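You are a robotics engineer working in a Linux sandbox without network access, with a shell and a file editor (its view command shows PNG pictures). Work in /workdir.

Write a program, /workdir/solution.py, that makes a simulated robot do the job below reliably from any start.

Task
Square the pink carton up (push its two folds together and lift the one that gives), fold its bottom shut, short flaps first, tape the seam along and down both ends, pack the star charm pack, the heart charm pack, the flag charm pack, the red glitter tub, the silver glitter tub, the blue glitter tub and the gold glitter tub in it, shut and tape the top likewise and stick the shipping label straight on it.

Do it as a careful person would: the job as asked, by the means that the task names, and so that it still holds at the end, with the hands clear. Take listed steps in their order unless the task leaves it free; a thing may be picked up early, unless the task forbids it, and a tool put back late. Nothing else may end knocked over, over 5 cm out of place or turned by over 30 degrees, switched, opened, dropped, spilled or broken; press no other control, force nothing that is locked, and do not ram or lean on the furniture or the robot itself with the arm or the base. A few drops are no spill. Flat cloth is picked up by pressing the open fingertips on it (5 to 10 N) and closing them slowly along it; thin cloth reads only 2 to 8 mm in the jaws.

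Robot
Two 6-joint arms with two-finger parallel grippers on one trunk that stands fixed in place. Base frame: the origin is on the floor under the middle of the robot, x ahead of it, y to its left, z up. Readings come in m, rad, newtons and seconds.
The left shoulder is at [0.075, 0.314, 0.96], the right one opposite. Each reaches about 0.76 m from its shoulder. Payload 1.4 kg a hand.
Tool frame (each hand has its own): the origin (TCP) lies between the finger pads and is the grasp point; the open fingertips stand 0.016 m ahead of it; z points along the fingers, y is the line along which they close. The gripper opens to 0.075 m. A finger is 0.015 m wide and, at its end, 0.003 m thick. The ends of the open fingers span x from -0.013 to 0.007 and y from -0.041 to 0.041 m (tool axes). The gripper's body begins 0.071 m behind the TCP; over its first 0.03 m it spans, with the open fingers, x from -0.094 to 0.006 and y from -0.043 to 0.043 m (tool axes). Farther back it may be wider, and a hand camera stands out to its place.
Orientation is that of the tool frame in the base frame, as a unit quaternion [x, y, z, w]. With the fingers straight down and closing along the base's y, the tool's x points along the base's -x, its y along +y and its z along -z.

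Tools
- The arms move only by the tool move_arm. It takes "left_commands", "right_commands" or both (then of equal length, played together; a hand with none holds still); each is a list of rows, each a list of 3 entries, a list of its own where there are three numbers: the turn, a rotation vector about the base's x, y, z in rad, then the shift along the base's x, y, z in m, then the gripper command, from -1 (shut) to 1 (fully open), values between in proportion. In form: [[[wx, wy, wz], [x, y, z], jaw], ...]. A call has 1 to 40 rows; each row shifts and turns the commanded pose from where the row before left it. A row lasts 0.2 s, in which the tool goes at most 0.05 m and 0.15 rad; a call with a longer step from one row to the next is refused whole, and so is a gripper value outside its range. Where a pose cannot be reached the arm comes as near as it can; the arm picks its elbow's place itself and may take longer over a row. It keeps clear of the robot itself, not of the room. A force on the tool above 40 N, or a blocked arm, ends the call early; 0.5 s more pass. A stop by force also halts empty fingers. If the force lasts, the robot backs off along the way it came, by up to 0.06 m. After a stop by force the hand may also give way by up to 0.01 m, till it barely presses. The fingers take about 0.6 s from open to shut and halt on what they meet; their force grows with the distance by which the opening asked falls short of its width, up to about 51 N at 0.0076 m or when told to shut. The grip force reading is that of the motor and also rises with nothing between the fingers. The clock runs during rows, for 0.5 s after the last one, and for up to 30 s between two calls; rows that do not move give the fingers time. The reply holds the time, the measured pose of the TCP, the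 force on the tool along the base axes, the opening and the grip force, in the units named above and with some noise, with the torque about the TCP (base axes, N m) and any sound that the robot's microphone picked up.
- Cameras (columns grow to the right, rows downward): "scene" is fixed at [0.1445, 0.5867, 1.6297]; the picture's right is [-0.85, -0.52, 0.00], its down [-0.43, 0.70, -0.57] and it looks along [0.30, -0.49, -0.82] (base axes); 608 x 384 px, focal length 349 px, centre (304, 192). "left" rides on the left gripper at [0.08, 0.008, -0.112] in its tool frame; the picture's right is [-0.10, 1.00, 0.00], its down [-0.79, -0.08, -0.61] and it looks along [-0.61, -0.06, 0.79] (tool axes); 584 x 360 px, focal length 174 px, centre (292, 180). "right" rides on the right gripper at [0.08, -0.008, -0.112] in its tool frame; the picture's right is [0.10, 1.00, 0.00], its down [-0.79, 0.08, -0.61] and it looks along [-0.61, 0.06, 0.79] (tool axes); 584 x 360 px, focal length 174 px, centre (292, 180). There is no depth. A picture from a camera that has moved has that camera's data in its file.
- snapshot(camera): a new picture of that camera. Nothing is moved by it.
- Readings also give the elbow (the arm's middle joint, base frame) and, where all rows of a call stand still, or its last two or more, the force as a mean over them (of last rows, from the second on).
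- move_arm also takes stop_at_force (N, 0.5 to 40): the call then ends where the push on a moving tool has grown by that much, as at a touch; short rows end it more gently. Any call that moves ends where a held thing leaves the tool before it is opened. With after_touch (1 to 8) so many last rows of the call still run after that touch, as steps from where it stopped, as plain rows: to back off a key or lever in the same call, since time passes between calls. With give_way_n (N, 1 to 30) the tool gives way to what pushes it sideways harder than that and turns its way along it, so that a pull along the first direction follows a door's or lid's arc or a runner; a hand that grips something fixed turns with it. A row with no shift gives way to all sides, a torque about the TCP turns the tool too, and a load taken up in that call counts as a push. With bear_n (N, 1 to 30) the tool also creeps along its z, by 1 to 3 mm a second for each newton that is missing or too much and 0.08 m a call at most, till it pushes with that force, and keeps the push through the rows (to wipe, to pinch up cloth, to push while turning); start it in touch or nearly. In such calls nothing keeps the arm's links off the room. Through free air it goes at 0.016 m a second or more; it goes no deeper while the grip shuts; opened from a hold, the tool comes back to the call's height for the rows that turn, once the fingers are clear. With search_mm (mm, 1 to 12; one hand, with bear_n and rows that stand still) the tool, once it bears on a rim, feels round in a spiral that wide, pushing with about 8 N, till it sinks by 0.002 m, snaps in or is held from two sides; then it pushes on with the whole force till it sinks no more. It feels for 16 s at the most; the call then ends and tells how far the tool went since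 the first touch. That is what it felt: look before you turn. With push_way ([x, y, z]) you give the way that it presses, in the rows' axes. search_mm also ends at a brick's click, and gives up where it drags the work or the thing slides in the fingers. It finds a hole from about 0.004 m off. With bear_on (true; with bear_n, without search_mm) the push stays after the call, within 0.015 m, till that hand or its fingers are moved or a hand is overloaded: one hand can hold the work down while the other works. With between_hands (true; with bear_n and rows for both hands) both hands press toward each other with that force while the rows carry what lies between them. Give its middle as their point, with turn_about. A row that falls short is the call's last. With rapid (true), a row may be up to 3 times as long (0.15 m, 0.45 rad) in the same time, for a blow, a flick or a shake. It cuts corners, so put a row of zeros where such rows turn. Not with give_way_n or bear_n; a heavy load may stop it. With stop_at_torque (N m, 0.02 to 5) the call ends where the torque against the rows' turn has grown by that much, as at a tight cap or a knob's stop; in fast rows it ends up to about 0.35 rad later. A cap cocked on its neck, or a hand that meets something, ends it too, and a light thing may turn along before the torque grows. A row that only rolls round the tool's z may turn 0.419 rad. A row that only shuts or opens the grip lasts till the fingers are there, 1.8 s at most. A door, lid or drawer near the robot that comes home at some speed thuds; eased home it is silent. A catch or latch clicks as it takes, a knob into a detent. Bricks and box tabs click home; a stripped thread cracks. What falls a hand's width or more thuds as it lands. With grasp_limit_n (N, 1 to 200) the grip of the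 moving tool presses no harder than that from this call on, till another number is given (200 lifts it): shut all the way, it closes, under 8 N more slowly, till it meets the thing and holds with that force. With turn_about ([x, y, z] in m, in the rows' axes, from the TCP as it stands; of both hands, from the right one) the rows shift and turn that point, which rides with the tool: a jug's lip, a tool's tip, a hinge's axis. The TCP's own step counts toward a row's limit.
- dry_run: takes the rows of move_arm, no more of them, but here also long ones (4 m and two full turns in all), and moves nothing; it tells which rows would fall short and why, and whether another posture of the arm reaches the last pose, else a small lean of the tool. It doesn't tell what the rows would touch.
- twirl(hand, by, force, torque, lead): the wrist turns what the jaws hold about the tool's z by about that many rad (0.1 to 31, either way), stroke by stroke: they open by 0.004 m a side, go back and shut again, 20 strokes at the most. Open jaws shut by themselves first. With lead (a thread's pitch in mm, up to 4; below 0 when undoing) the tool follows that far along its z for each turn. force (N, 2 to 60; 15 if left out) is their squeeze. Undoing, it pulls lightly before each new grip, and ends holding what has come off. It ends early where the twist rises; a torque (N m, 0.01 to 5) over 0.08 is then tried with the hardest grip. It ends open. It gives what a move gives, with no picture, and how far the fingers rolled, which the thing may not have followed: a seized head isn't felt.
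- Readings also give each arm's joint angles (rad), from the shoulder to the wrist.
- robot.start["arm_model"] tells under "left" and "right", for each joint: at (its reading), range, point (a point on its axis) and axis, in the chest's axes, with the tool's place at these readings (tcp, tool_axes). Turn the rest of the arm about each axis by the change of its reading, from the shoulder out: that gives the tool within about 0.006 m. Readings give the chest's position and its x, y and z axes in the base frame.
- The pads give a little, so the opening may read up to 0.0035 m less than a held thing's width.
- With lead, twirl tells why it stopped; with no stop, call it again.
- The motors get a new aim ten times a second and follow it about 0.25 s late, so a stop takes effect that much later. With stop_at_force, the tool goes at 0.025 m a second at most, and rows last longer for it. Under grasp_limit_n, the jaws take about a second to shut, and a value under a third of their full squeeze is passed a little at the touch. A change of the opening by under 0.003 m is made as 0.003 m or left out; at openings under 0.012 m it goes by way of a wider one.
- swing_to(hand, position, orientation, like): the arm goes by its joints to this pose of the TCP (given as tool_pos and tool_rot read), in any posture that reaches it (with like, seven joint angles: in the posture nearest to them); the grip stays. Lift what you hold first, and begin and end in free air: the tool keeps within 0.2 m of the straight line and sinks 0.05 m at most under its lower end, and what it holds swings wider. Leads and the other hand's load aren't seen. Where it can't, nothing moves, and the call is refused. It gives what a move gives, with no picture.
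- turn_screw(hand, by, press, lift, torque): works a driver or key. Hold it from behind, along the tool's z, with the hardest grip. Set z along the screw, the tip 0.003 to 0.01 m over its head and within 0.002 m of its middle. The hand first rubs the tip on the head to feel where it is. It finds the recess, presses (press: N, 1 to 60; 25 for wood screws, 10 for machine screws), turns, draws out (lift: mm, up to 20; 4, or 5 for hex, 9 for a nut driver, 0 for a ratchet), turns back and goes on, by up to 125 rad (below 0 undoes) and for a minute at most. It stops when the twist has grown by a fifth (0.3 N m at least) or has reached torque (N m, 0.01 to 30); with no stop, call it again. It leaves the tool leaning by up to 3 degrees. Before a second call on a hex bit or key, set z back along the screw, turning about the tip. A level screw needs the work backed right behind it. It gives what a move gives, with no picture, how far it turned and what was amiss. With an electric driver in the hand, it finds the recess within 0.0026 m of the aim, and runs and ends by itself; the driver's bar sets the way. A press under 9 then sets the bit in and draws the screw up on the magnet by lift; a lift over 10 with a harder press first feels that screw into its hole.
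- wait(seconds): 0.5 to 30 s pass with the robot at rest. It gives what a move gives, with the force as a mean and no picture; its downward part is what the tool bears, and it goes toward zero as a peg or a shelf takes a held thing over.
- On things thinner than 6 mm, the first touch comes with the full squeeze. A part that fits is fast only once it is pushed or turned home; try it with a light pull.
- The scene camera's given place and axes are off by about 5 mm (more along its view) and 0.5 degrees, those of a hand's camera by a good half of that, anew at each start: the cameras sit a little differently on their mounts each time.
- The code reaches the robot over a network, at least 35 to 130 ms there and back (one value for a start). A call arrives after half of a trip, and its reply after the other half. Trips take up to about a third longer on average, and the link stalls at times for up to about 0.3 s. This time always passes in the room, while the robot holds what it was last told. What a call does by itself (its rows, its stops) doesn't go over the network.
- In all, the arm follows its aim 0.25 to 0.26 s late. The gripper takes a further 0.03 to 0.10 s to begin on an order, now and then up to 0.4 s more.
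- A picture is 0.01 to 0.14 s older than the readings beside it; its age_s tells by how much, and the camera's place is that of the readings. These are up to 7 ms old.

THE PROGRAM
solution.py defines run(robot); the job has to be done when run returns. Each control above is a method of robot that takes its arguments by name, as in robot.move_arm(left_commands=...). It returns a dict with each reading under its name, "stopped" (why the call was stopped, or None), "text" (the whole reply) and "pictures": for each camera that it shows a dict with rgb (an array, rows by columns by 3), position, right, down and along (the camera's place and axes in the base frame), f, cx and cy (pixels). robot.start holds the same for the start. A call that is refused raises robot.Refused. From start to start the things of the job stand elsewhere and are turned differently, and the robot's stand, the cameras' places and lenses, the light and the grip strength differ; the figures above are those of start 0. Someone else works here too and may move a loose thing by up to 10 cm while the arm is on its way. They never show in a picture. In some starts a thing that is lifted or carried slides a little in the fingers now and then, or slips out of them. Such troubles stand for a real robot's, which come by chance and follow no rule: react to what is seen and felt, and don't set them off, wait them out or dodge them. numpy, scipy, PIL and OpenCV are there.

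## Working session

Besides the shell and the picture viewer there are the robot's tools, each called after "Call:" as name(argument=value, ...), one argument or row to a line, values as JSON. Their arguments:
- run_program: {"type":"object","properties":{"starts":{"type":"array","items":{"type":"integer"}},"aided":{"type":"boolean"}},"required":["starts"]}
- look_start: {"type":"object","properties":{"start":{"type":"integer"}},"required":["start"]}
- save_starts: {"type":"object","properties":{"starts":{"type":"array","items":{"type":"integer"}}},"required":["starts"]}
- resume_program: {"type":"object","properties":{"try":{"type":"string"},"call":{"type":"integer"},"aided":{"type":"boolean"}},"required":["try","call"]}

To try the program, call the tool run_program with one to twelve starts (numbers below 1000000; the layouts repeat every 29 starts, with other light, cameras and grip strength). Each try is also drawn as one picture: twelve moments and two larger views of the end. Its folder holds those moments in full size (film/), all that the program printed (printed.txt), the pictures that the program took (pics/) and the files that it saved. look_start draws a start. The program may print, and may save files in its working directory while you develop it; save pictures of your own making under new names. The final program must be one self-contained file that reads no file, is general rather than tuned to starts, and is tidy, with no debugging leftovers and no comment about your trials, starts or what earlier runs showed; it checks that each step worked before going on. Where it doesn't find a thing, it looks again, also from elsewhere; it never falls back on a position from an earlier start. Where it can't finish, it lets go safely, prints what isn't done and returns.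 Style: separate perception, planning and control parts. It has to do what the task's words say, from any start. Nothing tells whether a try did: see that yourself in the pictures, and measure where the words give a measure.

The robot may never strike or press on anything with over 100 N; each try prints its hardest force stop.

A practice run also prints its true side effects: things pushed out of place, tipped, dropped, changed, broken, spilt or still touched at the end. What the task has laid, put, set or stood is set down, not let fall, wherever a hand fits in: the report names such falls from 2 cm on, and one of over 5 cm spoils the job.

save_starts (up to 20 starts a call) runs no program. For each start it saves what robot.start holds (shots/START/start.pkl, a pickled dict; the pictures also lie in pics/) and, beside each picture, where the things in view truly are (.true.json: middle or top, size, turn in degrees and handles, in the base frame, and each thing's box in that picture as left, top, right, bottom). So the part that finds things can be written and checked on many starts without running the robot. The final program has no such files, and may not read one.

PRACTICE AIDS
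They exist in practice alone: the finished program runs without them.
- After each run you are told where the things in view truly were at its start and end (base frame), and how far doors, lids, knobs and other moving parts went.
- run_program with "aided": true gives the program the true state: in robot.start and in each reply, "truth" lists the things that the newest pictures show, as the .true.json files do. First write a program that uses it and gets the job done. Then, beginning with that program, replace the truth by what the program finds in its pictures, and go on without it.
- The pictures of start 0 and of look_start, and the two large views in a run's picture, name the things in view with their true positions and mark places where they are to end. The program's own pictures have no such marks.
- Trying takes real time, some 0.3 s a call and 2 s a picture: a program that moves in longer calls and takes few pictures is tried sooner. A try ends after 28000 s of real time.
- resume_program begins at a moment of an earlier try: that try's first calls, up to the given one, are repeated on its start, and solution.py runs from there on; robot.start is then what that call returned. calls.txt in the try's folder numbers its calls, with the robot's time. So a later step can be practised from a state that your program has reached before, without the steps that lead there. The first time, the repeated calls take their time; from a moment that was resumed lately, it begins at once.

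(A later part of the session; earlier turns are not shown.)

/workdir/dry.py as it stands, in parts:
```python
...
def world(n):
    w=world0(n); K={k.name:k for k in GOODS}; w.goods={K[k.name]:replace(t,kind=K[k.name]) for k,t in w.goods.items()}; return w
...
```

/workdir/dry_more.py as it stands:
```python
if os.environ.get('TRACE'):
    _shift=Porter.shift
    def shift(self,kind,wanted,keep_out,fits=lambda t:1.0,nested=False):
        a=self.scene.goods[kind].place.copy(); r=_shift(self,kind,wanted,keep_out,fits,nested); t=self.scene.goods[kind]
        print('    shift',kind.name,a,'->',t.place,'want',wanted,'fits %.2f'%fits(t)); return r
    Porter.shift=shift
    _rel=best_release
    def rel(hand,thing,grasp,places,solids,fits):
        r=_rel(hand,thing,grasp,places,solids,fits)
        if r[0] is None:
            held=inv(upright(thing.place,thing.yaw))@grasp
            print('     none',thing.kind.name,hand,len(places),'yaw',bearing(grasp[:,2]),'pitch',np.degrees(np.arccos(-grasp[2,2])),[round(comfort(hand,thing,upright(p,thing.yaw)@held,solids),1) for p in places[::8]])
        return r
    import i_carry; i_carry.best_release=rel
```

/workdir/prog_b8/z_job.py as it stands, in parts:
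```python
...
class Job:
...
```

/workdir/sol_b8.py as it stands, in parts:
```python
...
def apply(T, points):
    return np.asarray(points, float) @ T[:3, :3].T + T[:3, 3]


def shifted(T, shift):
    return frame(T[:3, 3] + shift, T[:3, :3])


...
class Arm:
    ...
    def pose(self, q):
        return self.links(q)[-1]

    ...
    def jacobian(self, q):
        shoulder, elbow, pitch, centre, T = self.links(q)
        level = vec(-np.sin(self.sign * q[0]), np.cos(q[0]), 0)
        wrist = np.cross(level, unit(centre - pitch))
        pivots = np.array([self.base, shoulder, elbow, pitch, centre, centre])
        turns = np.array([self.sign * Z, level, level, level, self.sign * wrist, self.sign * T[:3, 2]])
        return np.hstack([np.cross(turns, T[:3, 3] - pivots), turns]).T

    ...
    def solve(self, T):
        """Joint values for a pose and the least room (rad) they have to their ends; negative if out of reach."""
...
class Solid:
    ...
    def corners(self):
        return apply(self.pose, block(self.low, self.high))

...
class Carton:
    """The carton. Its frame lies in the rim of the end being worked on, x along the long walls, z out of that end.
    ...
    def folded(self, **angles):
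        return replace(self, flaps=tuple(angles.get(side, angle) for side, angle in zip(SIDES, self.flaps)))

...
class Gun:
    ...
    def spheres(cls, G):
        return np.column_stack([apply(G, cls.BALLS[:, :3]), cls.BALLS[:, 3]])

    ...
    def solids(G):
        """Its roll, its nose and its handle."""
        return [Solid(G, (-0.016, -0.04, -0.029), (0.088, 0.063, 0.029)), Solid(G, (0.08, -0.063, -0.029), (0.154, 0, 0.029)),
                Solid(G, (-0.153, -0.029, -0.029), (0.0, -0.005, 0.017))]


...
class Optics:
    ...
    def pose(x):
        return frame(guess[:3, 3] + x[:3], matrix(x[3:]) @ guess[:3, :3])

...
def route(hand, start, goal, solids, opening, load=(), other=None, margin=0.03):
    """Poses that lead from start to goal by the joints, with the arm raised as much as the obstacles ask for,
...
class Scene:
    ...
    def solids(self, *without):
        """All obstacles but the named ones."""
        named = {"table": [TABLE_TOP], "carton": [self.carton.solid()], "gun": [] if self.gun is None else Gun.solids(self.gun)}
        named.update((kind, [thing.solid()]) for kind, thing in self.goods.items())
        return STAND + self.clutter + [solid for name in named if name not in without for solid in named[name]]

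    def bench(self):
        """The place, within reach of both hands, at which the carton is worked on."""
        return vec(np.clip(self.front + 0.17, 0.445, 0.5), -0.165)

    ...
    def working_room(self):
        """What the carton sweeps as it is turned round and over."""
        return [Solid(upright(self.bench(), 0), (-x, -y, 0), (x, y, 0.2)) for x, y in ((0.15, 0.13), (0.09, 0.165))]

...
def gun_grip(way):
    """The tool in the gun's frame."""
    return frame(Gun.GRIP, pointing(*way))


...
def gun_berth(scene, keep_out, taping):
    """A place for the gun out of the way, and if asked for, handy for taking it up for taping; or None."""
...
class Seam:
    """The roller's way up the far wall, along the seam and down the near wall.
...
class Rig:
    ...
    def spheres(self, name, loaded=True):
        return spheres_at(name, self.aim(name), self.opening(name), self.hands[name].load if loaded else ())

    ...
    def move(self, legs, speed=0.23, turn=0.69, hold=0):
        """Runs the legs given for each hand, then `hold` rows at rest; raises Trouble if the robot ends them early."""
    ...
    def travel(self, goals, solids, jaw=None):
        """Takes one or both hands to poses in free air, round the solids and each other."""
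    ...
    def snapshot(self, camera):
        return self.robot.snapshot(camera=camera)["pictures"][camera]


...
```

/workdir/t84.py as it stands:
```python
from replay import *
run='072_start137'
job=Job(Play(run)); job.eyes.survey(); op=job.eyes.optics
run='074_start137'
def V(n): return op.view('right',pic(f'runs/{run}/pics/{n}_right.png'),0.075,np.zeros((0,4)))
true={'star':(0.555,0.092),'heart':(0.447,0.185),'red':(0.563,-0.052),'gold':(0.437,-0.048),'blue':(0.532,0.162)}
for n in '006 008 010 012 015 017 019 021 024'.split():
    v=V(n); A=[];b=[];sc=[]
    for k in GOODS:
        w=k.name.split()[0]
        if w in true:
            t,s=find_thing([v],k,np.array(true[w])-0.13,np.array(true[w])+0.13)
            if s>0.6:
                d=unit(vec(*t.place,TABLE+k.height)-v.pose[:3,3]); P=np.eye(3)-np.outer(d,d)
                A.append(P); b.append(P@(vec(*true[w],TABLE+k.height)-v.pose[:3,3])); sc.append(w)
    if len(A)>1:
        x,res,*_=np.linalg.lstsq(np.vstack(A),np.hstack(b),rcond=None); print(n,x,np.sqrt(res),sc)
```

```bash
cd /workdir; grep -H -i "left the tool\|gun has slipped\|gun has turned" runs/0[5-7]*/printed.txt | cut -c1-190 | grep -v "harmless" | tail -40; ls runs | cut -d_ -f1 | uniq -c | tail -22 | tr '\n' ' '; cat dry.py | head -80
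```

```text
runs/058_start22/printed.txt:      ! {'stopped': 'stopped in row 23 (right hand): the held thing left the tool; the commanded pose is now the measured one', 'stopped in row 23 (right hand)':
runs/058_start22/printed.txt:## TROUBLE call 459 t=540 tape the bottom: the arm was stopped: stopped in row 23 (right hand): the held thing left the tool; the commanded pose is now the measu
runs/058_start22/printed.txt:TROUBLE tape the bottom : the arm was stopped: stopped in row 23 (right hand): the held thing left the tool; the commanded pose is now the measured one @ ['persi
runs/060_start11/printed.txt:      ! {'stopped': 'stopped in row 1 (right hand): the held thing left the tool; the commanded pose is now the measured one', 'stopped in row 1 (right hand)': '
runs/060_start6/printed.txt:      ! {'stopped': 'stopped in row 1 (left hand): the held thing left the tool; the commanded pose is now the measured one', 'stopped in row 1 (left hand)': 'the
runs/060_start6/printed.txt:## TROUBLE call 535 t=553 pack 1 of the goods: the arm was stopped: stopped in row 1 (left hand): the held thing left the tool; the commanded pose is now the meas
runs/060_start6/printed.txt:Trying again: the arm was stopped: stopped in row 1 (left hand): the held thing left the tool; the commanded pose is now the measured one.
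runs/060_start6/printed.txt:      ! {'stopped': 'stopped in row 1 (left hand): the held thing left the tool; the commanded pose is now the measured one', 'stopped in row 1 (left hand)': 'the
runs/061_start17/printed.txt:      ! {'stopped': 'stopped in row 2 (right hand): the held thing left the tool; the commanded pose is now the measured one', 'stopped in row 2 (right hand)': '
runs/061_start18/printed.txt:      ! {'stopped': 'stopped in row 14 (right hand): the held thing left the tool; the commanded pose is now the measured one', 'heard': 'thud', 'stopped in row 
runs/061_start18/printed.txt:## TROUBLE call 812 t=890 tape the top: the arm was stopped: stopped in row 14 (right hand): the held thing left the tool; the commanded pose is now the measure 
runs/061_start18/printed.txt:Trying again: the arm was stopped: stopped in row 14 (right hand): the held thing left the tool; the commanded pose is now the measured one.
runs/061_start5/printed.txt:      ! {'stopped': 'stopped in row 29 (right hand): the held thing left the tool; the commanded pose is now the measured one', 'heard': 'thud, thud', 'stopped in
runs/061_start5/printed.txt:## TROUBLE call 333 t=368 tape the bottom: the arm was stopped: stopped in row 29 (right hand): the held thing left the tool; the commanded pose is now the measur
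runs/061_start5/printed.txt:Trying again: the arm was stopped: stopped in row 29 (right hand): the held thing left the tool; the commanded pose is now the measured one.
runs/064_start31/printed.txt:      ! {'stopped': 'stopped in row 5 (right hand): the held thing left the tool; the commanded pose is now the measured one', 'stopped in row 5 (right hand)': '
runs/064_start31/printed.txt:## TROUBLE call 327 t=358 tape the bottom: the arm was stopped: stopped in row 5 (right hand): the held thing left the tool; the commanded pose is now the measur
runs/064_start31/printed.txt:Trying again: the arm was stopped: stopped in row 5 (right hand): the held thing left the tool; the commanded pose is now the measured one.
runs/064_start40/printed.txt:      ! {'stopped': 'stopped in row 26 (right hand): the held thing left the tool; the commanded pose is now the measured one', 'heard': 'thud', 'stopped in row 
runs/064_start40/printed.txt:## TROUBLE call 325 t=340 tape the bottom: the arm was stopped: stopped in row 26 (right hand): the held thing left the tool; the commanded pose is now the measu
runs/064_start40/printed.txt:Trying again: the arm was stopped: stopped in row 26 (right hand): the held thing left the tool; the commanded pose is now the measured one.
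runs/064_start40/printed.txt:      ! {'stopped': 'stopped in row 8 (left hand): the held thing left the tool; the commanded pose is now the measured one', 'stopped in row 8 (left hand)': 'th
runs/064_start40/printed.txt:## TROUBLE call 821 t=924 pack 5 of the goods: the arm was stopped: stopped in row 8 (left hand): the held thing left the tool; the commanded pose is now the mea
runs/064_start40/printed.txt:Trying again: the arm was stopped: stopped in row 8 (left hand): the held thing left the tool; the commanded pose is now the measured one.
runs/064_start45/printed.txt:      ! {'stopped': 'stopped in row 10 (left hand): the held thing left the tool; the commanded pose is now the measured one', 'heard': 'thud', 'stopped in row 1
runs/064_start45/printed.txt:## TROUBLE call 736 t=903 pack 6 of the goods: the arm was stopped: stopped in row 10 (left hand): the held thing left the tool; the commanded pose is now the me
runs/064_start45/printed.txt:Trying again: the arm was stopped: stopped in row 10 (left hand): the held thing left the tool; the commanded pose is now the measured one.
runs/065_start67/printed.txt:Trying again to pack 4 of the goods: the arm was stopped: stopped in row 11 (left hand): the held thing left the tool; the commanded pose is now the measured one
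runs/065_start67/printed.txt:Trying again to pack 4 of the goods: the arm was stopped: stopped in row 6 (left hand): the held thing left the tool; the commanded pose is now the measured one.
runs/065_start80/printed.txt:Trying again to pack 1 of the goods: the arm was stopped: stopped in row 14 (left hand): the held thing left the tool; the commanded pose is now the measured one
runs/065_start80/printed.txt:Trying again to put the gun back: the arm was stopped: stopped in row 19 (right hand): the held thing left the tool; the commanded pose is now the measured one.
runs/065_start80/printed.txt:Trying again to put the gun back: the arm was stopped: stopped in row 5 (right hand): the held thing left the tool; the commanded pose is now the measured one.
runs/071_start91/printed.txt:      ! {'stopped': 'stopped in row 5 (right hand): the held thing left the tool; the commanded pose is now the measured one', 'stopped in row 5 (right hand)': '
runs/071_start91/printed.txt:## TROUBLE call 759 t=1071 tape the top: the arm was stopped: stopped in row 5 (right hand): the held thing left the tool; the commanded pose is now the measured
runs/071_start91/printed.txt:Trying again to tape the top: the arm was stopped: stopped in row 5 (right hand): the held thing left the tool; the commanded pose is now the measured one.
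runs/071_start95/printed.txt:      ! {'stopped': 'stopped in row 5 (right hand): the held thing left the tool; the commanded pose is now the measured one', 'heard': 'thud', 'stopped in row 5
runs/071_start95/printed.txt:## TROUBLE call 501 t=702 pack 1 of the goods: the arm was stopped: stopped in row 5 (right hand): the held thing left the tool; the commanded pose is now the me
runs/071_start95/printed.txt:Trying again to pack 1 of the goods: the arm was stopped: stopped in row 5 (right hand): the held thing left the tool; the commanded pose is now the measured one
runs/072_start128/printed.txt:Trying again to tape the bottom: the arm was stopped: stopped in row 24 (right hand): the held thing left the tool; the commanded pose is now the measured one.
runs/072_start142/printed.txt:Trying again to tape the top: the arm was stopped: stopped in row 29 (right hand): the held thing left the tool; the commanded pose is now the measured one.
      1 051       1 052       1 053       1 054       1 055       1 056       1 057      12 058      12 059      12 060      12 061      12 062      12 063      12 064      12 065       1 067       1 068       1 069       1 070      12 071      12 072       1 074 """kinematic dry run with oracle eyes: python3 dry.py [-f FIRST_STEP] [-l LAST] START.."""
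import sys,os,pickle,time,traceback
sys.path.insert(0,'/workdir/prog')
from z_job import *
import z_job,h_eyes
np.set_printoptions(precision=3,suppress=True,linewidth=220)
W=pickle.load(open('/workdir/worlds.pkl','rb'))
MODS=[m for m in list(sys.modules.values()) if '/prog/' in (getattr(m,'__file__',None) or '')]
def soft(ok,why):
    if not ok and ('reach' in why or 'room' in why or 'in the way' in why or 'got at' in why or 'brought' in why): raise Trouble(why)
for m in MODS:
    m.expect=soft; m.search_carton=lambda v,g,*a:g; m.flap_angle=lambda v,c,s,e:c.angle(s); m.gun_near=lambda v,g:g; m.tape_cover=lambda v,c:(1,1); m.fit_carton=lambda v,g,*a:(g,Fit(0,0,1,99))
FAULT=float(os.environ.get('FAULT',0))
class Fake:
    class Refused(Exception): pass
    def __init__(s,n):
        s.start=pickle.load(open(f'/workdir/shots/{n%29}/start.pkl','rb')); s.now={k:v for k,v in s.start.items() if k!='pictures'}
        s.T={h:read_pose(s.now,h) for h in HANDS}; s.worst={}; s.job=None; s.moving=[]
    def note(s,key,v,more=''):
        if v<s.worst.get(key,(9,))[0]:
            f=[f for f in traceback.extract_stack() if ('/prog/' in f.filename or f.name=='survey') and f.name not in('move','play','track','travel','go','anchor')][-1]; s.worst[key]=(v,f'{f.name}:{f.lineno}{more and chr(47)+more}')
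    def put(s):
        B={}
        for h in HANDS:
            q,r=Arm(h).solve(s.T[h]); s.note('room '+h[0],r)
            s.now[h+'_tool_pos']=s.T[h][:3,3].tolist(); s.now[h+'_tool_rot']=Rotation.from_matrix(s.T[h][:3,:3]).as_quat().tolist()
            H=s.job.rig.hands[h]; B[h]=spheres_at(h,H.bias.true(s.T[h],-H.effort(H.aim,NO_PUSH)/Arm.STIFFNESS),s.now[h+'_width'],H.load)
            sc=s.job.eyes.scene
            if sc:
                s.note('clutter',clearance(B[h],sc.clutter+STAND),f'{h[0]}{np.argmin([clearance(b[None],sc.clutter+STAND) for b in B[h]])}' if clearance(B[h],sc.clutter+STAND)<0.01 else '')
                others=sc.solids('table','carton')[len(STAND)+len(sc.clutter):]
                if others: s.note('things',clearance(B[h][[0,1,2,3,4,5,6,7,-1]],others))
            if sc and any(f.name=='travel' for f in traceback.extract_stack()) and h in s.moving:
                P=[]
                for part in sc.carton.parts()[:8]:
                    F=frame(part[0],np.column_stack([unit(part[k]-part[0]) for k in (4,2,1)])); p=apply(inv(F),part); P.append(Solid(F,p.min(0),p.max(0)))
                s.note('carton',clearance(B[h],P),f'{h[0]}{np.argmin([clearance(b[None],P) for b in B[h]])}' if clearance(B[h],P)<0.01 else '')
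        big=lambda b:b[b[:,3]>0.015]
        s.note('arms',clearance(big(B['left']),STAND[:0]+[Solid(frame(),(9,9,9),(10,10,10))],big(B['right'])))
    def move_arm(s,**k):
        n=max(map(len,k.values())); s.moving=[key[:-9] for key in k]
        for i in range(n):
            for key,rows in k.items():
                h=key[:-9]; w,d,j=rows[i]; assert len(rows)==n and np.linalg.norm(d)<=0.05 and np.linalg.norm(w)<=0.15,(w,d)
                s.T[h]=frame(s.T[h][:3,3]+d,matrix(w)@s.T[h][:3,:3]); s.now[h+'_width']=(j+1)*0.0375 if not(len(s.job.rig.hands[h].load) and FAULT) else max(0.023,(j+1)*0.0375+0.004)
            s.put()
        s.now['time']+=0.2*n+0.6; s.now['stopped']=None; s.now['heard']='rip'
        if FAULT and s.job.eyes.scene and np.random.rand()<FAULT:
            s.now['stopped']='force'; print('   fault at',[f.name for f in traceback.extract_stack() if '/prog/' in f.filename][1:5])
        return dict(s.now)
    def swing_to(s,hand,position,orientation): s.T[hand]=frame(position,Rotation.from_quat(orientation).as_matrix()); s.put(); return dict(s.now)
    def wait(s,seconds): s.now['time']+=seconds; return dict(s.now)
def world(n):
    w=world0(n); K={k.name:k for k in GOODS}; w.goods={K[k.name]:replace(t,kind=K[k.name]) for k,t in w.goods.items()}; return w
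def world0(n):
    w=W[n]
    if isinstance(w,Scene):
        w=copy.deepcopy(w); w.home=w.gun; return w
    c,G,goods,front,side,S,label=w; return Scene(c,{g.kind:g for g in goods},G,G,label,front,side,S+feeder(label))
def oracle(job,n):
    e=job.eyes
    def survey():
        job.rig.travel(REST,UNSURVEYED,OPEN); o4=np.radians(float(os.environ.get('OFF4',0))); job.rig.set_biases({h:e.optics.bias(h,np.r_[Optics.OFFSETS+[0,0,0,o4,0,0],np.zeros(9)]) for h in HANDS}); e.scene=world(n); return e.scene
    z_job.Seam.feel=lambda *a:0; z_job.Seam.miss=lambda *a:0*Z
    e.survey=survey; e.follow_goods=lambda:False; e.view=lambda *c:None; job.gunner.gauge=lambda:None; e.thing=lambda h,t:t; e.goods=lambda k:None; e.label_on=lambda c:None; e.label_on_feeder=lambda:False; h_eyes.find_thing=lambda v,k,*a,**kw:(e.scene.label,1)
    if hasattr(sys.modules['__main__'],'more'): more(job)
exec(open('/workdir/dry_more.py').read()) if os.path.exists('/workdir/dry_more.py') else None
if __name__=='__main__':
  a=sys.argv[1:]; first=last=None; every='-v' in a; a=[x for x in a if x!='-v']
  CK=None
  if '-c' in a: k=a.index('-c'); CK=a[k+1]; del a[k:k+2]
  if '-l' in a: k=a.index('-l'); last=a[k+1]; del a[k:k+2]
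  if '-f' in a: k=a.index('-f'); first=a[k+1]; del a[k:k+2]
  for n in (map(int,a) if a else W):
    for h in HANDS: ARMS[h].base=Arm(h).base
    r=Fake(n); job=r.job=Job(r); oracle(job,n); t0=time.time(); out=[]; on=not first
    done=[]
    if CK:
        c=pickle.load(open(CK,'rb')); job.rig.hands=c['hands']; job.eyes.scene=c['scene']; done=c['done']
        for h in HANDS: job.rig.hands[h].arm=ARMS[h]
```

```bash
cd /workdir; export OMP_NUM_THREADS=1; python3 replay.py 072_start137 072_start142 072_start128 072_start131; cat > t85.py <<'E'
from dry import *
for n in map(int,sys.argv[1:]):
    sc=world(n); 
    sc.carton=Carton(sc.bench(),SLANT-2,floored=False).folded(near=80,far=80,left=60,right=60); sc.goods={}
    G=gun_berth(sc,sc.working_room(),True); sc.gun=None
    held=gun_grip(TAPING); load=Gun.spheres(inv(held))
    A=shifted(G@held,0.04*Z); B=Seam(sc.carton).gun(Seam.READY)@held
    print(n,'front',round(sc.front,3),'bench',sc.bench(),'qA',ARMS['right'].solve(A),'qB',ARMS['right'].solve(B))
    print([(s.corners().min(0)[:2].round(2).tolist(),s.corners().max(0).round(2).tolist()) for s in sc.clutter if s.corners()[:,1].min()<-0.1])
    P,miss=route('right',A,B,sc.solids(),0.023,load)
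    for i,T in enumerate(P):
        g=T@inv(held)
        if i%2==0 or i==len(P)-1: print(i+1,'com',apply(g,Gun.BALANCE),'roller',apply(g,Gun.ROLLER),'low',(apply(g,Gun.HULL)[:,2].min()-TABLE).round(3))
E
python3 t85.py 128 142
```

```text
137 [ 0.492 -0.223] -84 front 0.374 label [0.714 0.043] -12 [('star', array([0.553, 0.091]), 9), ('hear', array([0.446, 0.184]), 3), ('flag', array([0.641, 0.195]), 20), ('red ', array([ 0.561, -0.051]), 0), ('blue', array([0.532, 0.162]), 0), ('gold', array([ 0.435, -0.049]), 0), ('silv', array([0.448, 0.033]), 0)] 6
142 [ 0.42  -0.237] -95 front 0.286 label [0.633 0.052] -6 [('star', array([0.534, 0.074]), -16), ('hear', array([0.34, 0.18]), 33), ('flag', array([ 0.494, -0.05 ]), 33), ('red ', array([ 0.385, -0.071]), 0), ('blue', array([0.425, 0.064]), 0), ('gold', array([0.337, 0.039]), 0), ('silv', array([0.426, 0.143]), 0)] 6
128 [ 0.441 -0.226] -87 front 0.286 label [0.616 0.071] 0 [('star', array([0.43, 0.11]), 21), ('hear', array([0.35 , 0.231]), 14), ('flag', array([ 0.536, -0.012]), -2), ('red ', array([0.538, 0.134]), 0), ('blue', array([0.309, 0.059]), 0), ('gold', array([0.507, 0.21 ]), 0), ('silv', array([ 0.367, -0.035]), 0)] 6
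131 [ 0.443 -0.24 ] -88 front 0.33 label [0.683 0.061] -16 [('star', array([0.509, 0.077]), 24), ('hear', array([ 0.406, -0.072]), -32), ('flag', array([0.378, 0.038]), 12), ('red ', array([ 0.558, -0.002]), 0), ('blue', array([0.383, 0.121]), 0), ('gold', array([0.465, 0.003]), 0), ('silv', array([0.595, 0.118]), 0)] 7
128 front 0.286 bench [ 0.456 -0.165] qA (array([-0.943,  0.958,  1.299,  0.83 ,  1.085,  1.689]), np.float64(0.3701655638946504)) qB (array([-0.079,  0.299,  1.266,  0.62 ,  0.899, -0.728]), np.float64(0.8643928466896602))
[([0.41, -0.83], [0.49, -0.75, 0.84]), ([0.65, -0.49], [0.84, -0.07, 1.03])]
1 com [ 0.508 -0.572  0.847] roller [ 0.632 -0.56   0.852] low 0.074
3 com [ 0.515 -0.582  0.924] roller [ 0.638 -0.569  0.94 ] low 0.142
5 com [ 0.518 -0.564  0.985] roller [ 0.638 -0.538  1.009] low 0.194
7 com [ 0.52  -0.528  1.013] roller [ 0.632 -0.478  1.038] low 0.215
9 com [ 0.518 -0.494  1.032] roller [ 0.618 -0.421  1.053] low 0.228
11 com [ 0.514 -0.463  1.046] roller [ 0.598 -0.372  1.06 ] low 0.238
13 com [ 0.508 -0.436  1.057] roller [ 0.576 -0.331  1.059] low 0.246
15 com [ 0.502 -0.413  1.066] roller [ 0.552 -0.299  1.054] low 0.253
17 com [ 0.497 -0.395  1.074] roller [ 0.53  -0.278  1.046] low 0.262
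19 com [ 0.494 -0.38   1.083] roller [ 0.512 -0.265  1.037] low 0.272
21 com [ 0.493 -0.368  1.094] roller [ 0.499 -0.26   1.03 ] low 0.278
23 com [ 0.495 -0.357  1.106] roller [ 0.493 -0.262  1.026] low 0.275
25 com [ 0.5   -0.347  1.122] roller [ 0.495 -0.267  1.026] low 0.274
27 com [ 0.506 -0.336  1.142] roller [ 0.503 -0.274  1.033] low 0.279
29 com [ 0.515 -0.323  1.164] roller [ 0.519 -0.279  1.047] low 0.292
31 com [ 0.525 -0.307  1.188] roller [ 0.539 -0.281  1.067] low 0.311
33 com [ 0.545 -0.287  1.195] roller [ 0.57  -0.277  1.073] low 0.319
35 com [ 0.577 -0.289  1.121] roller [ 0.582 -0.278  0.996] low 0.244
37 com [ 0.596 -0.291  1.042] roller [ 0.581 -0.278  0.918] low 0.168
142 front 0.286 bench [ 0.456 -0.165] qA (array([-0.976,  0.871,  1.468,  0.719,  1.089,  1.75 ]), np.float64(0.3089138411296233)) qB (array([-0.079,  0.299,  1.266,  0.62 ,  0.899, -0.728]), np.float64(0.8643928466896602))
[([0.4, -0.88], [0.48, -0.8, 0.84]), ([0.65, -0.53], [0.84, -0.12, 1.03])]
1 com [ 0.492 -0.578  0.847] roller [ 0.617 -0.577  0.853] low 0.075
3 com [ 0.499 -0.588  0.926] roller [ 0.623 -0.586  0.944] low 0.144
5 com [ 0.504 -0.568  0.984] roller [ 0.625 -0.55   1.01 ] low 0.193
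7 com [ 0.508 -0.532  1.011] roller [ 0.622 -0.489  1.038] low 0.212
9 com [ 0.508 -0.497  1.029] roller [ 0.611 -0.43   1.053] low 0.225
11 com [ 0.505 -0.466  1.043] roller [ 0.594 -0.379  1.058] low 0.234
13 com [ 0.501 -0.438  1.053] roller [ 0.573 -0.336  1.057] low 0.242
15 com [ 0.496 -0.415  1.062] roller [ 0.55  -0.303  1.052] low 0.249
17 com [ 0.492 -0.397  1.07 ] roller [ 0.529 -0.28   1.044] low 0.258
19 com [ 0.489 -0.382  1.079] roller [ 0.511 -0.267  1.035] low 0.268
21 com [ 0.489 -0.369  1.09 ] roller [ 0.498 -0.261  1.027] low 0.276
23 com [ 0.492 -0.359  1.103] roller [ 0.492 -0.262  1.023] low 0.272
25 com [ 0.497 -0.348  1.119] roller [ 0.493 -0.267  1.024] low 0.271
27 com [ 0.504 -0.337  1.139] roller [ 0.502 -0.274  1.031] low 0.277
29 com [ 0.513 -0.324  1.162] roller [ 0.517 -0.279  1.045] low 0.29
31 com [ 0.524 -0.308  1.187] roller [ 0.538 -0.281  1.066] low 0.31
33 com [ 0.545 -0.287  1.197] roller [ 0.569 -0.277  1.074] low 0.32
35 com [ 0.576 -0.289  1.121] roller [ 0.582 -0.278  0.997] low 0.245
37 com [ 0.596 -0.291  1.042] roller [ 0.581 -0.278  0.918] low 0.168
```

```bash
cd /workdir; for r in 064_start31 071_start91 061_start18 061_start5 064_start40 058_start22; do echo == $r; grep -n -B7 "TROUBLE.*tape the.*left the tool" runs/$r/printed.txt | head -9 | cut -c1-170; done; grep -n "def balls" -B12 -A22 prog/b_things.py
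```

```text
== 064_start31
221-[350] descend:25 r(258,-719,789) e(-1,1,1) F(-2,3,1) w60 | C(507,-92,866) y142 t90 bbf=44 bw=90 fbf=51 lbf=87 rbf=87 rw=90
222-[351] descend:27 r(263,-719,770) e(0,0,2) F(-1,1,4) w60 | C(507,-92,866) y142 t90 bbf=44 bw=90 fbf=51 lbf=87 rbf=87 rw=90
223-[352] descend:31 r(263,-721,762) e(0,-2,-1) F(-2,4,4) w60 | C(507,-92,866) y142 t90 bbf=44 bw=90 fbf=51 lbf=87 rbf=87 rw=90
224-[354] grip:35 r(264,-722,762) e(1,-3,-1) F(-1,-4,3) w22 | C(507,-92,866) y142 t90 bbf=44 bw=90 fbf=51 lbf=87 rbf=87 rw=90
225-[355] take:222 r(262,-724,795) e(-1,-5,-8) F(1,-1,-7) w22 G(-4,-1,-1) R(342,-439,-119) dG(1,-4,0) Rt(345,-436,-109) | C(507,-92,866) y142 t90 bbf=44 bw=90 fbf=51 lbf=
226-      ! {'stopped': 'stopped in row 5 (right hand): the held thing left the tool; the commanded pose is now the measured one', 'stopped in row 5 (right hand)': 'the h
227-
228:## TROUBLE call 327 t=358 tape the bottom: the arm was stopped: stopped in row 5 (right hand): the held thing left the tool; the commanded pose is now the measured ['
== 071_start91
682-[1064] descend:25 r(431,-673,783) e(-2,6,-4) F(0,0,2) w60 | 
683-[1065] descend:27 r(431,-674,764) e(-5,4,-4) F(-4,6,4) w60 | 
684-[1066] descend:31 r(433,-675,759) e(-3,2,-4) F(-6,6,5) w60 | 
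685-[1068] grip:44 r(435,-676,759) e(-1,1,-4) F(1,-7,3) w22 | 
686-[1069] take:235 r(434,-680,788) e(-2,-2,-15) F(1,-1,-7) w22 | 
687-      ! {'stopped': 'stopped in row 5 (right hand): the held thing left the tool; the commanded pose is now the measured one', 'stopped in row 5 (right hand)': 'the h
688-
689:## TROUBLE call 759 t=1071 tape the top: the arm was stopped: stopped in row 5 (right hand): the held thing left the tool; the commanded pose is now the measured ['ta
== 061_start18
531-[881] descend:25 r(418,-539,787) e(-1,1,0) F(-4,3,2) w60 | C(514,-100,792) y-42 t90 btf=42 bw=91 ftf=51 ltf=88 lw=89 rbf=90 rtf=87 rw=89
532-[882] descend:27 r(422,-540,769) e(1,-1,1) F(0,0,2) w60 | C(514,-100,792) y-42 t90 btf=42 bw=91 ftf=51 ltf=88 lw=89 rbf=90 rtf=87 rw=89
533-[883] descend:31 r(422,-541,763) e(1,-2,0) F(-3,3,5) w60 | C(514,-100,792) y-42 t90 btf=42 bw=91 ftf=51 ltf=88 lw=89 rbf=90 rtf=87 rw=89
534-[885] grip:35 r(423,-541,763) e(2,-3,0) F(-1,0,3) w22 | C(514,-100,792) y-42 t90 btf=42 bw=91 ftf=51 ltf=88 lw=89 rbf=90 rtf=87 rw=89
535-[886] take:216 r(421,-545,794) e(-1,-6,-9) F(0,0,-6) w22 G(-4,0,1) R(300,-131,-49) dG(0,-1,-1) Rt(305,-130,-46) | C(514,-100,792) y-42 t90 btf=42 bw=91 ftf=51 ltf=88 
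536-      ! {'stopped': 'stopped in row 14 (right hand): the held thing left the tool; the commanded pose is now the measured one', 'heard': 'thud', 'stopped in row 14 (r
537-
538:## TROUBLE call 812 t=890 tape the top: the arm was stopped: stopped in row 14 (right hand): the held thing left the tool; the commanded pose is now the measure ['tap
== 061_start5
217-[356] descend:25 r(379,-719,789) e(-2,3,2) F(-1,0,2) w60 | C(565,-87,866) y142 t90 bbf=41 fbf=51 rbf=87 rw=90
218-[357] descend:27 r(383,-721,768) e(-1,0,0) F(-1,2,2) w60 | C(565,-87,866) y142 t90 bbf=41 fbf=51 rbf=87 rw=90
219-[358] descend:31 r(386,-725,764) e(2,-4,1) F(-4,7,5) w60 | C(565,-87,866) y142 t90 bbf=41 fbf=51 rbf=87 rw=90
220-[360] grip:35 r(386,-723,763) e(3,-2,0) F(-4,7,3) w22 | C(565,-87,866) y142 t90 bbf=41 fbf=51 rbf=87 rw=90
221-[361] take:216 r(384,-727,795) e(0,-6,-8) F(0,0,-7) w22 G(-6,-2,3) R(395,-408,-119) dG(0,0,-1) Rt(399,-404,-121) | C(565,-87,866) y142 t90 bbf=41 fbf=51 rbf=87 rw=90
222-      ! {'stopped': 'stopped in row 29 (right hand): the held thing left the tool; the commanded pose is now the measured one', 'heard': 'thud, thud', 'stopped in row
223-
224:## TROUBLE call 333 t=368 tape the bottom: the arm was stopped: stopped in row 29 (right hand): the held thing left the tool; the commanded pose is now the measure ['
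== 064_start40
196-[328] descend:25 r(309,-737,788) e(-3,3,1) F(0,1,3) w60 | C(517,-94,866) y140 t90 bbf=44 bw=91 fbf=52 lbf=88 rbf=87 rw=89
197-[329] descend:27 r(313,-738,768) e(-2,0,0) F(-4,6,4) w60 | C(517,-94,866) y140 t90 bbf=44 bw=91 fbf=52 lbf=88 rbf=87 rw=89
198-[330] descend:31 r(314,-739,763) e(-1,-1,0) F(-4,5,4) w60 | C(517,-94,866) y140 t90 bbf=44 bw=91 fbf=52 lbf=88 rbf=87 rw=89
199-[332] grip:35 r(316,-739,763) e(1,0,0) F(-1,-9,3) w22 | C(517,-94,866) y140 t90 bbf=44 bw=91 fbf=52 lbf=88 rbf=87 rw=89
200-[333] take:222 r(313,-741,795) e(-2,-2,-8) F(0,-1,-6) w22 G(-5,-2,-1) R(390,-403,-118) dG(2,-4,0) Rt(393,-399,-110) | C(517,-94,866) y140 t90 bbf=44 bw=91 fbf=52 lbf=
201-      ! {'stopped': 'stopped in row 26 (right hand): the held thing left the tool; the commanded pose is now the measured one', 'heard': 'thud', 'stopped in row 26 (r
202-
203:## TROUBLE call 325 t=340 tape the bottom: the arm was stopped: stopped in row 26 (right hand): the held thing left the tool; the commanded pose is now the measure ['
== 058_start22
212-[530] press:18 r(607,-200,1065) e(4,3,1) F(11,-4,-2) w22 G(5,1,8) R(123,9,-53) dG(2,1,0) Rt(119,11,-60) | C(544,-78,866) y148 t90 bbf=90 bw=90 fbf=90 lbf=90 rbf=90 rw
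213-
214-## TROUBLE call 456 t=530 tape the bottom: the tape doesn't take ['tape:90', 'start:69']
215-Trying again: the tape doesn't take.
216-[533] back_off:45 l(427,-96,999) e(1,-2,1) F(-4,5,-3) w39 r(592,-214,1122) e(0,3,2) F(-8,2,-8) w22 G(2,0,4) R(118,-7,4) dG(-1,1,1) Rt(119,-6,0) | C(531,-71,866) y147 
217-      ! {'stopped': 'stopped in row 23 (right hand): the held thing left the tool; the commanded pose is now the measured one', 'stopped in row 23 (right hand)': 'the
218-
219:## TROUBLE call 459 t=540 tape the bottom: the arm was stopped: stopped in row 23 (right hand): the held thing left the tool; the commanded pose is now the measure ['
220:TROUBLE tape the bottom : the arm was stopped: stopped in row 23 (right hand): the held thing left the tool; the commanded pose is now the measured one @ ['persist:76
3-# ---------------------------------------------------------------------------------------------------------------------
4-# Models of the robot's hands and of the things of the job
5-# ---------------------------------------------------------------------------------------------------------------------
6-
7-TIP = vec(0.0, 0.0, 0.016)
8-TIP_CORNERS = block((-0.008, -0.003, 0.016), (0.007, 0.003, 0.016))[::2]
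9-HAND_BALLS = np.array([*((x, y, -0.08, 0.027) for x in (-0.074, -0.016) for y in (-0.026, 0.026)), (-0.044, 0.0, -0.105, 0.045),
10-                       (-0.044, 0.0, -0.14, 0.043), (0.03, 0.0, -0.125, 0.022), (0.085, 0.0, -0.12, 0.028)])
11-FINGER_BALLS = np.array([(-0.002, -0.002, 0.009, 0.008), (-0.008, -0.005, -0.008, 0.014), (-0.02, -0.004, -0.03, 0.023),
12-                         (-0.047, 0.001, -0.052, 0.02), (-0.006, 0.006, -0.048, 0.017)])
13-
14-
15:def balls(hand, q, opening, load=()):
16-    """Spheres (x, y, z, radius) that wrap a forearm, its hand and what it carries."""
17-    _, elbow, pitch, centre, T = ARMS[hand].links(q)
18-    fingers = [(FINGER_BALLS + [0, opening / 2, 0, 0]) * [1, side, 1, 1] for side in (1, -1)]
19-    local = np.vstack([HAND_BALLS, *fingers, np.reshape(load, (-1, 4))])
20-    arm = [[*(elbow + s * (pitch - elbow)), 0.045] for s in np.linspace(0, 1, 5)] + [[*centre, 0.045]]
21-    return np.vstack([np.column_stack([apply(T, local[:, :3]), local[:, 3]]), arm])
22-
23-
24-def finger_parts(opening):
25-    """The two fingers as a camera sees them, each in two convex pieces, in the tool's frame."""
26-    def section(depth, thickness):
27-        return block((-0.008 - 0.93 * depth, 0.0006, 0.016 - depth), (0.004, thickness, 0.016 - depth))[::2]
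28-
29-    tip, middle, root = section(0, 0.003), section(0.025, 0.0077), section(0.062, 0.023)
30-    return [(np.vstack(ends) + Y * opening / 2) * [1, side, 1] for side in (1, -1) for ends in ((tip, middle), (middle, root))]
31-
32-
33-def hand_parts(opening):
34-    roots = [block((-0.07, opening / 2, -0.072), (0.0, opening / 2 + 0.024, -0.046)) * [1, side, 1] for side in (1, -1)]
35-    body = [block((-0.094, -0.05, -0.095), (-0.004, 0.05, -0.062)), block((-0.075, -0.03, -0.15), (-0.01, 0.03, -0.09))]
36-    return finger_parts(opening) + roots + body
37-
```

```bash
cd /workdir; cat > t86.py <<'E'
from replay import *
arm=Arm('right'); shift=vec(-0.035,0.002,0.006)
off=np.radians([0.3,0.1,0.2,-8.1,1.6,0.3])
A=vec(-0.131,0.908,0.693,1.165,0.852,-1.166); B=vec(-0.01,0.138,1.425,1.258,1.07,-0.794); A2=vec(-0.129,0.946,0.619,1.205,0.845,-1.171); A3=vec(-0.128,0.968,0.583,1.217,0.844,-1.175)
def d(q,lam=0): J=arm.jacobian(q); return J.T@np.linalg.solve(J@J.T+lam**2*np.eye(6),np.r_[shift,0,0,0])
def err(q,dq): return arm.pose(q+off+dq)[:3,3]-arm.pose(q+off)[:3,3]-shift
for lam in (0,0.01,0.02):
  for name,q in (('A',A),('A2',A2),('A3',A3),('B',B)):
    print(lam,name,d(q,lam),d(q+off,lam),'static err',err(q,d(q,lam)),err(q,d(q+off,lam)))
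for f in (0,.25,.5,.75,1): print(f,'at A with dB..dA',err(A,d(B)+f*(d(A)-d(B))),'at B',err(B,d(B)+f*(d(A)-d(B))))
E
python3 t86.py
```

```text
0 A [-0.005 -0.283  0.496 -0.209 -0.002 -0.006] [-0.005 -0.282  0.495 -0.21  -0.002 -0.005] static err [-0.013  0.002 -0.008] [-0.013  0.002 -0.008]
0 A2 [-0.005 -0.329  0.593 -0.259 -0.002 -0.006] [-0.005 -0.328  0.59  -0.259 -0.002 -0.005] static err [-0.019  0.002 -0.011] [-0.019  0.003 -0.011]
0 A3 [-0.005 -0.36   0.656 -0.292 -0.002 -0.006] [-0.004 -0.358  0.653 -0.291 -0.002 -0.005] static err [-0.024  0.003 -0.013] [-0.023  0.003 -0.013]
0 B [ 0.005 -0.134  0.129  0.002  0.002  0.006] [ 0.005 -0.134  0.129  0.002  0.002  0.006] static err [-0.    -0.    -0.002] [-0.    -0.    -0.002]
0.01 A [-0.006 -0.271  0.473 -0.197 -0.002 -0.007] [-0.005 -0.271  0.472 -0.197 -0.002 -0.006] static err [-0.011  0.001 -0.007] [-0.011  0.001 -0.007]
0.01 A2 [-0.005 -0.311  0.554 -0.239 -0.002 -0.007] [-0.005 -0.31   0.553 -0.239 -0.002 -0.006] static err [-0.015  0.002 -0.009] [-0.015  0.002 -0.009]
0.01 A3 [-0.005 -0.335  0.605 -0.265 -0.002 -0.007] [-0.005 -0.334  0.603 -0.265 -0.002 -0.006] static err [-0.018  0.002 -0.01 ] [-0.018  0.002 -0.01 ]
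0.01 B [ 0.005 -0.133  0.128  0.002  0.002  0.005] [ 0.005 -0.133  0.129  0.002  0.002  0.005] static err [-0.    -0.    -0.002] [-0.    -0.    -0.002]
0.02 A [-0.006 -0.243  0.415 -0.166 -0.002 -0.009] [-0.006 -0.243  0.416 -0.167 -0.003 -0.007] static err [-0.006 -0.    -0.004] [-0.006  0.    -0.004]
0.02 A2 [-0.007 -0.266  0.464 -0.19  -0.002 -0.009] [-0.006 -0.267  0.465 -0.192 -0.003 -0.008] static err [-0.007 -0.    -0.005] [-0.007  0.    -0.005]
0.02 A3 [-0.007 -0.279  0.491 -0.204 -0.003 -0.01 ] [-0.006 -0.279  0.491 -0.205 -0.003 -0.008] static err [-0.008 -0.    -0.005] [-0.007  0.    -0.005]
0.02 B [ 0.005 -0.131  0.125  0.004  0.002  0.005] [ 0.005 -0.131  0.126  0.003  0.002  0.005] static err [ 0.    -0.    -0.002] [ 0.    -0.    -0.002]
0 at A with dB..dA [0.012 0.004 0.022] at B [-0.    -0.    -0.002]
0.25 at A with dB..dA [0.007 0.003 0.015] at B [-0.007 -0.001 -0.016]
0.5 at A with dB..dA [0.001 0.002 0.007] at B [-0.015 -0.002 -0.03 ]
0.75 at A with dB..dA [-0.006  0.002 -0.   ] at B [-0.023 -0.002 -0.045]
1 at A with dB..dA [-0.013  0.002 -0.008] at B [-0.033 -0.003 -0.06 ]
```

```bash
cd /workdir; cat > solution.py <<'E'
import sys,time
sys.path.insert(0,'/workdir/prog')
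from z_job import *
np.set_printoptions(precision=3,suppress=True,linewidth=220)
def run(robot):
    job=Job(robot); rig=job.rig
    rig.travel(REST,UNSURVEYED,OPEN)
    arm=Arm('right')
    A=arm.pose(vec(-0.129,0.946,0.619,1.205,0.845,-1.171)); B=arm.pose(vec(-0.011,0.16,1.389,1.291,1.075,-0.788))
    def tell(w):
        r=robot.snapshot(camera='right'); print(w,r['time'])
    def still(n=1): rig.move({'right':rig.aim('right')},hold=n)
    def toA():
        rig.travel({'right':A},UNSURVEYED[:3]); still(); still(); still()
    def way(T): return route('right',rig.aim('right'),T,UNSURVEYED[:3],0.075)[0]
    toA(); rig.move({'right':way(B)},hold=1); tell('fast')
    for i in range(3): time.sleep(0.8); tell('slept')
    toA(); rig.move({'right':way(B)},hold=12); tell('fast, long hold')
    toA(); rig.move({'right':way(B)},speed=0.08,turn=0.23,hold=1); tell('slow')
    still(); still(); still(); tell('settled')
    rig.move({'right':way(A)},speed=0.08,turn=0.23,hold=1); tell('slow to A')
    still(); still(); still(); tell('settled A')
    w=way(B)
    for i in range(0,len(w),2): rig.move({'right':w[i:i+2]})
    tell('in pieces')
E
sed -i "s/^run='074_start137'/run=sys.argv[1]/; s/^for n in .*/for n in [f[-13:-10] for f in sorted(glob.glob(f'runs\/{run}\/pics\/*right.png'))[1:]]:/" t84.py
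```

```text
(no output)
```

Call:
run_program(
  starts=[137],
  aided=true,
)

```text
start 137: the program crashed; ended at 12 s after 9 calls; force stops 0; side effects: none; picture: runs/075_start137/film.png
truly, at the start (base frame, m): pink carton middle [0.494, -0.222, 0.742], turned -84.0 degrees; star charm pack middle [0.555, 0.092, 0.753], turned -170.0 degrees; pink carton inside top [0.45, -0.227, 0.818], turned -84.0 degrees; heart charm pack middle [0.447, 0.185, 0.753], turned 92.0 degrees; flag charm pack middle [0.645, 0.196, 0.753], turned -161.0 degrees; red glitter tub middle [0.563, -0.052, 0.758], turned 58.0 degrees; silver glitter tub middle [0.449, 0.033, 0.758], turned 130.0 degrees; blue glitter tub middle [0.532, 0.162, 0.758], turned -114.0 degrees; gold glitter tub middle [0.437, -0.048, 0.758], turned 106.0 degrees; shipping label middle [0.721, 0.043, 0.815], turned -101.0 degrees; pink carton left bottom flap middle [0.406, -0.197, 0.748], turned to 0.0 degrees (shut 90.0, open 0.0); pink carton front bottom flap middle [0.406, -0.232, 0.742], turned to 0.0 degrees (shut 90.0, open 0.0); pink carton left wall middle [0.49, -0.187, 0.748], turned to 2.0 degrees (shut 90.0, open 0.0); ball of twine middle [0.55, 0.3, 0.775], turned 40.0 degrees; pink carton back bottom flap middle [0.423, -0.381, 0.751], turned to 0.0 degrees (shut 90.0, open 0.0); pink carton left top flap middle [0.575, -0.178, 0.748], turned to 0.0 degrees (shut 90.0, open 0.0)
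truly, at the end (base frame, m): pink carton middle [0.494, -0.222, 0.742], turned -84.0 degrees; star charm pack middle [0.555, 0.092, 0.753], turned -170.0 degrees; pink carton inside top [0.45, -0.227, 0.818], turned -84.0 degrees; heart charm pack middle [0.447, 0.185, 0.753], turned 92.0 degrees; flag charm pack middle [0.645, 0.196, 0.753], turned -161.0 degrees; red glitter tub middle [0.563, -0.052, 0.758], turned 58.0 degrees; silver glitter tub middle [0.449, 0.033, 0.758], turned 130.0 degrees; blue glitter tub middle [0.532, 0.162, 0.758], turned -114.0 degrees; gold glitter tub middle [0.437, -0.048, 0.758], turned 106.0 degrees; shipping label middle [0.721, 0.043, 0.815], turned -101.0 degrees; pink carton left bottom flap middle [0.406, -0.197, 0.748], turned to 0.0 degrees (shut 90.0, open 0.0); pink carton front bottom flap middle [0.406, -0.232, 0.742], turned to 0.0 degrees (shut 90.0, open 0.0); pink carton back bottom flap middle [0.423, -0.381, 0.751], turned to 0.0 degrees (shut 90.0, open 0.0); pink carton left wall middle [0.49, -0.187, 0.748], turned to 2.0 degrees (shut 90.0, open 0.0); pink carton back wall middle [0.511, -0.371, 0.751], turned to 178.0 degrees (shut 90.0, open 0.0); pink carton left top flap middle [0.575, -0.178, 0.748], turned to 0.0 degrees (shut 90.0, open 0.0)
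truly, parts that move: pink carton left bottom flap turns from 90 (shut) to 0 (open) degrees: 0 at the start, 0 to 0 on the way, 0 at the end; pink carton front bottom flap turns from 90 (shut) to 0 (open) degrees: 0 at the start, 0 to 0 on the way, 0 at the end; pink carton left wall turns from 90 (shut) to 0 (open) degrees: 2 at the start, 2 to 2 on the way, 2 at the end; pink carton back bottom flap turns from 90 (shut) to 0 (open) degrees: 0 at the start, 0 to 0 on the way, 0 at the end; pink carton left top flap turns from 90 (shut) to 0 (open) degrees: 0 at the start, 0 to 0 on the way, 0 at the end; pink carton back wall turns from 90 (shut) to 0 (open) degrees: 178 at the start, 178 to 178 on the way, 178 at the end; pink carton back top flap turns from 90 (shut) to 0 (open) degrees: 0 at the start, 0 to 0 on the way, 0 at the end; pink carton front top flap turns from 90 (shut) to 0 (open) degrees: 0 at the start, 0 to 0 on the way, 0 at the end
Traceback (most recent call last):
  File "solution.py", line 16, in run
    toA(); rig.move({'right':way(B)},hold=1); tell('fast')
                                              ~~~~^^^^^^^^
  File "solution.py", line 11, in tell
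    r=robot.snapshot(camera='right'); print(w,r['time'])
                                              ~^^^^^^^^
KeyError: 'time'
```

```bash
cd /workdir; python3 t84.py $(ls runs | tail -1)
```

```text
010 [-0.038  0.018 -0.064] [0.002] ['star', 'gold']
```

```bash
cd /workdir; sed -i "s/print(w,r\['time'\])/print(w,rig.now['time'])/" solution.py
```

```text
(no output)
```

Call:
run_program(
  starts=[137],
  aided=true,
)

```text
start 137: the program ran to its end; ended at 47 s after 38 calls; force stops 0; side effects: none; picture: runs/076_start137/film.png
truly, at the start (base frame, m): pink carton middle [0.494, -0.222, 0.742], turned -84.0 degrees; star charm pack middle [0.555, 0.092, 0.753], turned -170.0 degrees; pink carton inside top [0.45, -0.227, 0.818], turned -84.0 degrees; heart charm pack middle [0.447, 0.185, 0.753], turned 92.0 degrees; flag charm pack middle [0.645, 0.196, 0.753], turned -161.0 degrees; red glitter tub middle [0.563, -0.052, 0.758], turned 58.0 degrees; silver glitter tub middle [0.449, 0.033, 0.758], turned 130.0 degrees; blue glitter tub middle [0.532, 0.162, 0.758], turned -114.0 degrees; gold glitter tub middle [0.437, -0.048, 0.758], turned 106.0 degrees; shipping label middle [0.721, 0.043, 0.815], turned -101.0 degrees; pink carton left bottom flap middle [0.406, -0.197, 0.748], turned to 0.0 degrees (shut 90.0, open 0.0); pink carton front bottom flap middle [0.406, -0.232, 0.742], turned to 0.0 degrees (shut 90.0, open 0.0); pink carton left wall middle [0.49, -0.187, 0.748], turned to 2.0 degrees (shut 90.0, open 0.0); ball of twine middle [0.55, 0.3, 0.775], turned 40.0 degrees; pink carton back bottom flap middle [0.423, -0.381, 0.751], turned to 0.0 degrees (shut 90.0, open 0.0); pink carton left top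 flap middle [0.575, -0.178, 0.748], turned to 0.0 degrees (shut 90.0, open 0.0)
truly, at the end (base frame, m): pink carton middle [0.494, -0.222, 0.742], turned -84.0 degrees; star charm pack middle [0.555, 0.092, 0.753], turned -170.0 degrees; pink carton inside top [0.45, -0.227, 0.818], turned -84.0 degrees; heart charm pack middle [0.447, 0.185, 0.753], turned 92.0 degrees; flag charm pack middle [0.645, 0.196, 0.753], turned -161.0 degrees; red glitter tub middle [0.563, -0.052, 0.758], turned 58.0 degrees; silver glitter tub middle [0.449, 0.033, 0.758], turned 130.0 degrees; blue glitter tub middle [0.532, 0.162, 0.758], turned -114.0 degrees; gold glitter tub middle [0.437, -0.048, 0.758], turned 106.0 degrees; shipping label middle [0.721, 0.043, 0.815], turned -101.0 degrees; pink carton left bottom flap middle [0.406, -0.197, 0.748], turned to 0.0 degrees (shut 90.0, open 0.0); pink carton front bottom flap middle [0.406, -0.232, 0.742], turned to 0.0 degrees (shut 90.0, open 0.0); pink carton left wall middle [0.49, -0.187, 0.748], turned to 2.0 degrees (shut 90.0, open 0.0); pink carton back bottom flap middle [0.423, -0.381, 0.751], turned to 0.0 degrees (shut 90.0, open 0.0); pink carton back wall middle [0.511, -0.371, 0.751], turned to 178.0 degrees (shut 90.0, open 0.0); ball of twine middle [0.55, 0.3, 0.775], turned 40.0 degrees
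truly, parts that move: pink carton left bottom flap turns from 90 (shut) to 0 (open) degrees: 0 at the start, 0 to 0 on the way, 0 at the end; pink carton front bottom flap turns from 90 (shut) to 0 (open) degrees: 0 at the start, 0 to 0 on the way, 0 at the end; pink carton left wall turns from 90 (shut) to 0 (open) degrees: 2 at the start, 2 to 2 on the way, 2 at the end; pink carton back bottom flap turns from 90 (shut) to 0 (open) degrees: 0 at the start, 0 to 0 on the way, 0 at the end; pink carton left top flap turns from 90 (shut) to 0 (open) degrees: 0 at the start, 0 to 0 on the way, 0 at the end; pink carton back wall turns from 90 (shut) to 0 (open) degrees: 178 at the start, 178 to 178 on the way, 178 at the end; pink carton back top flap turns from 90 (shut) to 0 (open) degrees: 0 at the start, 0 to 0 on the way, 0 at the end; pink carton front top flap turns from 90 (shut) to 0 (open) degrees: 0 at the start, 0 to 0 on the way, 0 at the end
fast 11.8
slept 11.8
slept 11.8
slept 11.8
fast, long hold 23.8
slow 33.2
settled 36.3
slow to A 40.8
settled A 43.8
in pieces 47.1
```

```bash
cd /workdir; python3 t84.py $(ls runs | tail -1)
```

```text
010 [-0.045  0.004 -0.057] [0.007] ['star', 'red', 'gold']
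012 [-0.023 -0.003 -0.016] [0.006] ['star', 'heart', 'red', 'blue', 'gold']
013 [ 0.005 -0.005  0.011] [0.003] ['star', 'heart', 'red', 'gold']
014 [ 0.005 -0.003  0.01 ] [0.003] ['star', 'heart', 'red', 'blue', 'gold']
022 [ 0.006 -0.004  0.011] [0.003] ['star', 'heart', 'red', 'gold']
029 [ 0.005 -0.004  0.012] [0.003] ['star', 'heart', 'red', 'gold']
034 [ 0.005 -0.004  0.012] [0.003] ['star', 'heart', 'red', 'gold']
037 [-0.002 -0.004  0.007] [0.004] ['star', 'red', 'gold']
041 [-0.007 -0.003  0.005] [0.003] ['star', 'red', 'gold']
046 [-0.011 -0.001 -0.005] [0.005] ['star', 'heart', 'red', 'blue', 'gold']
```

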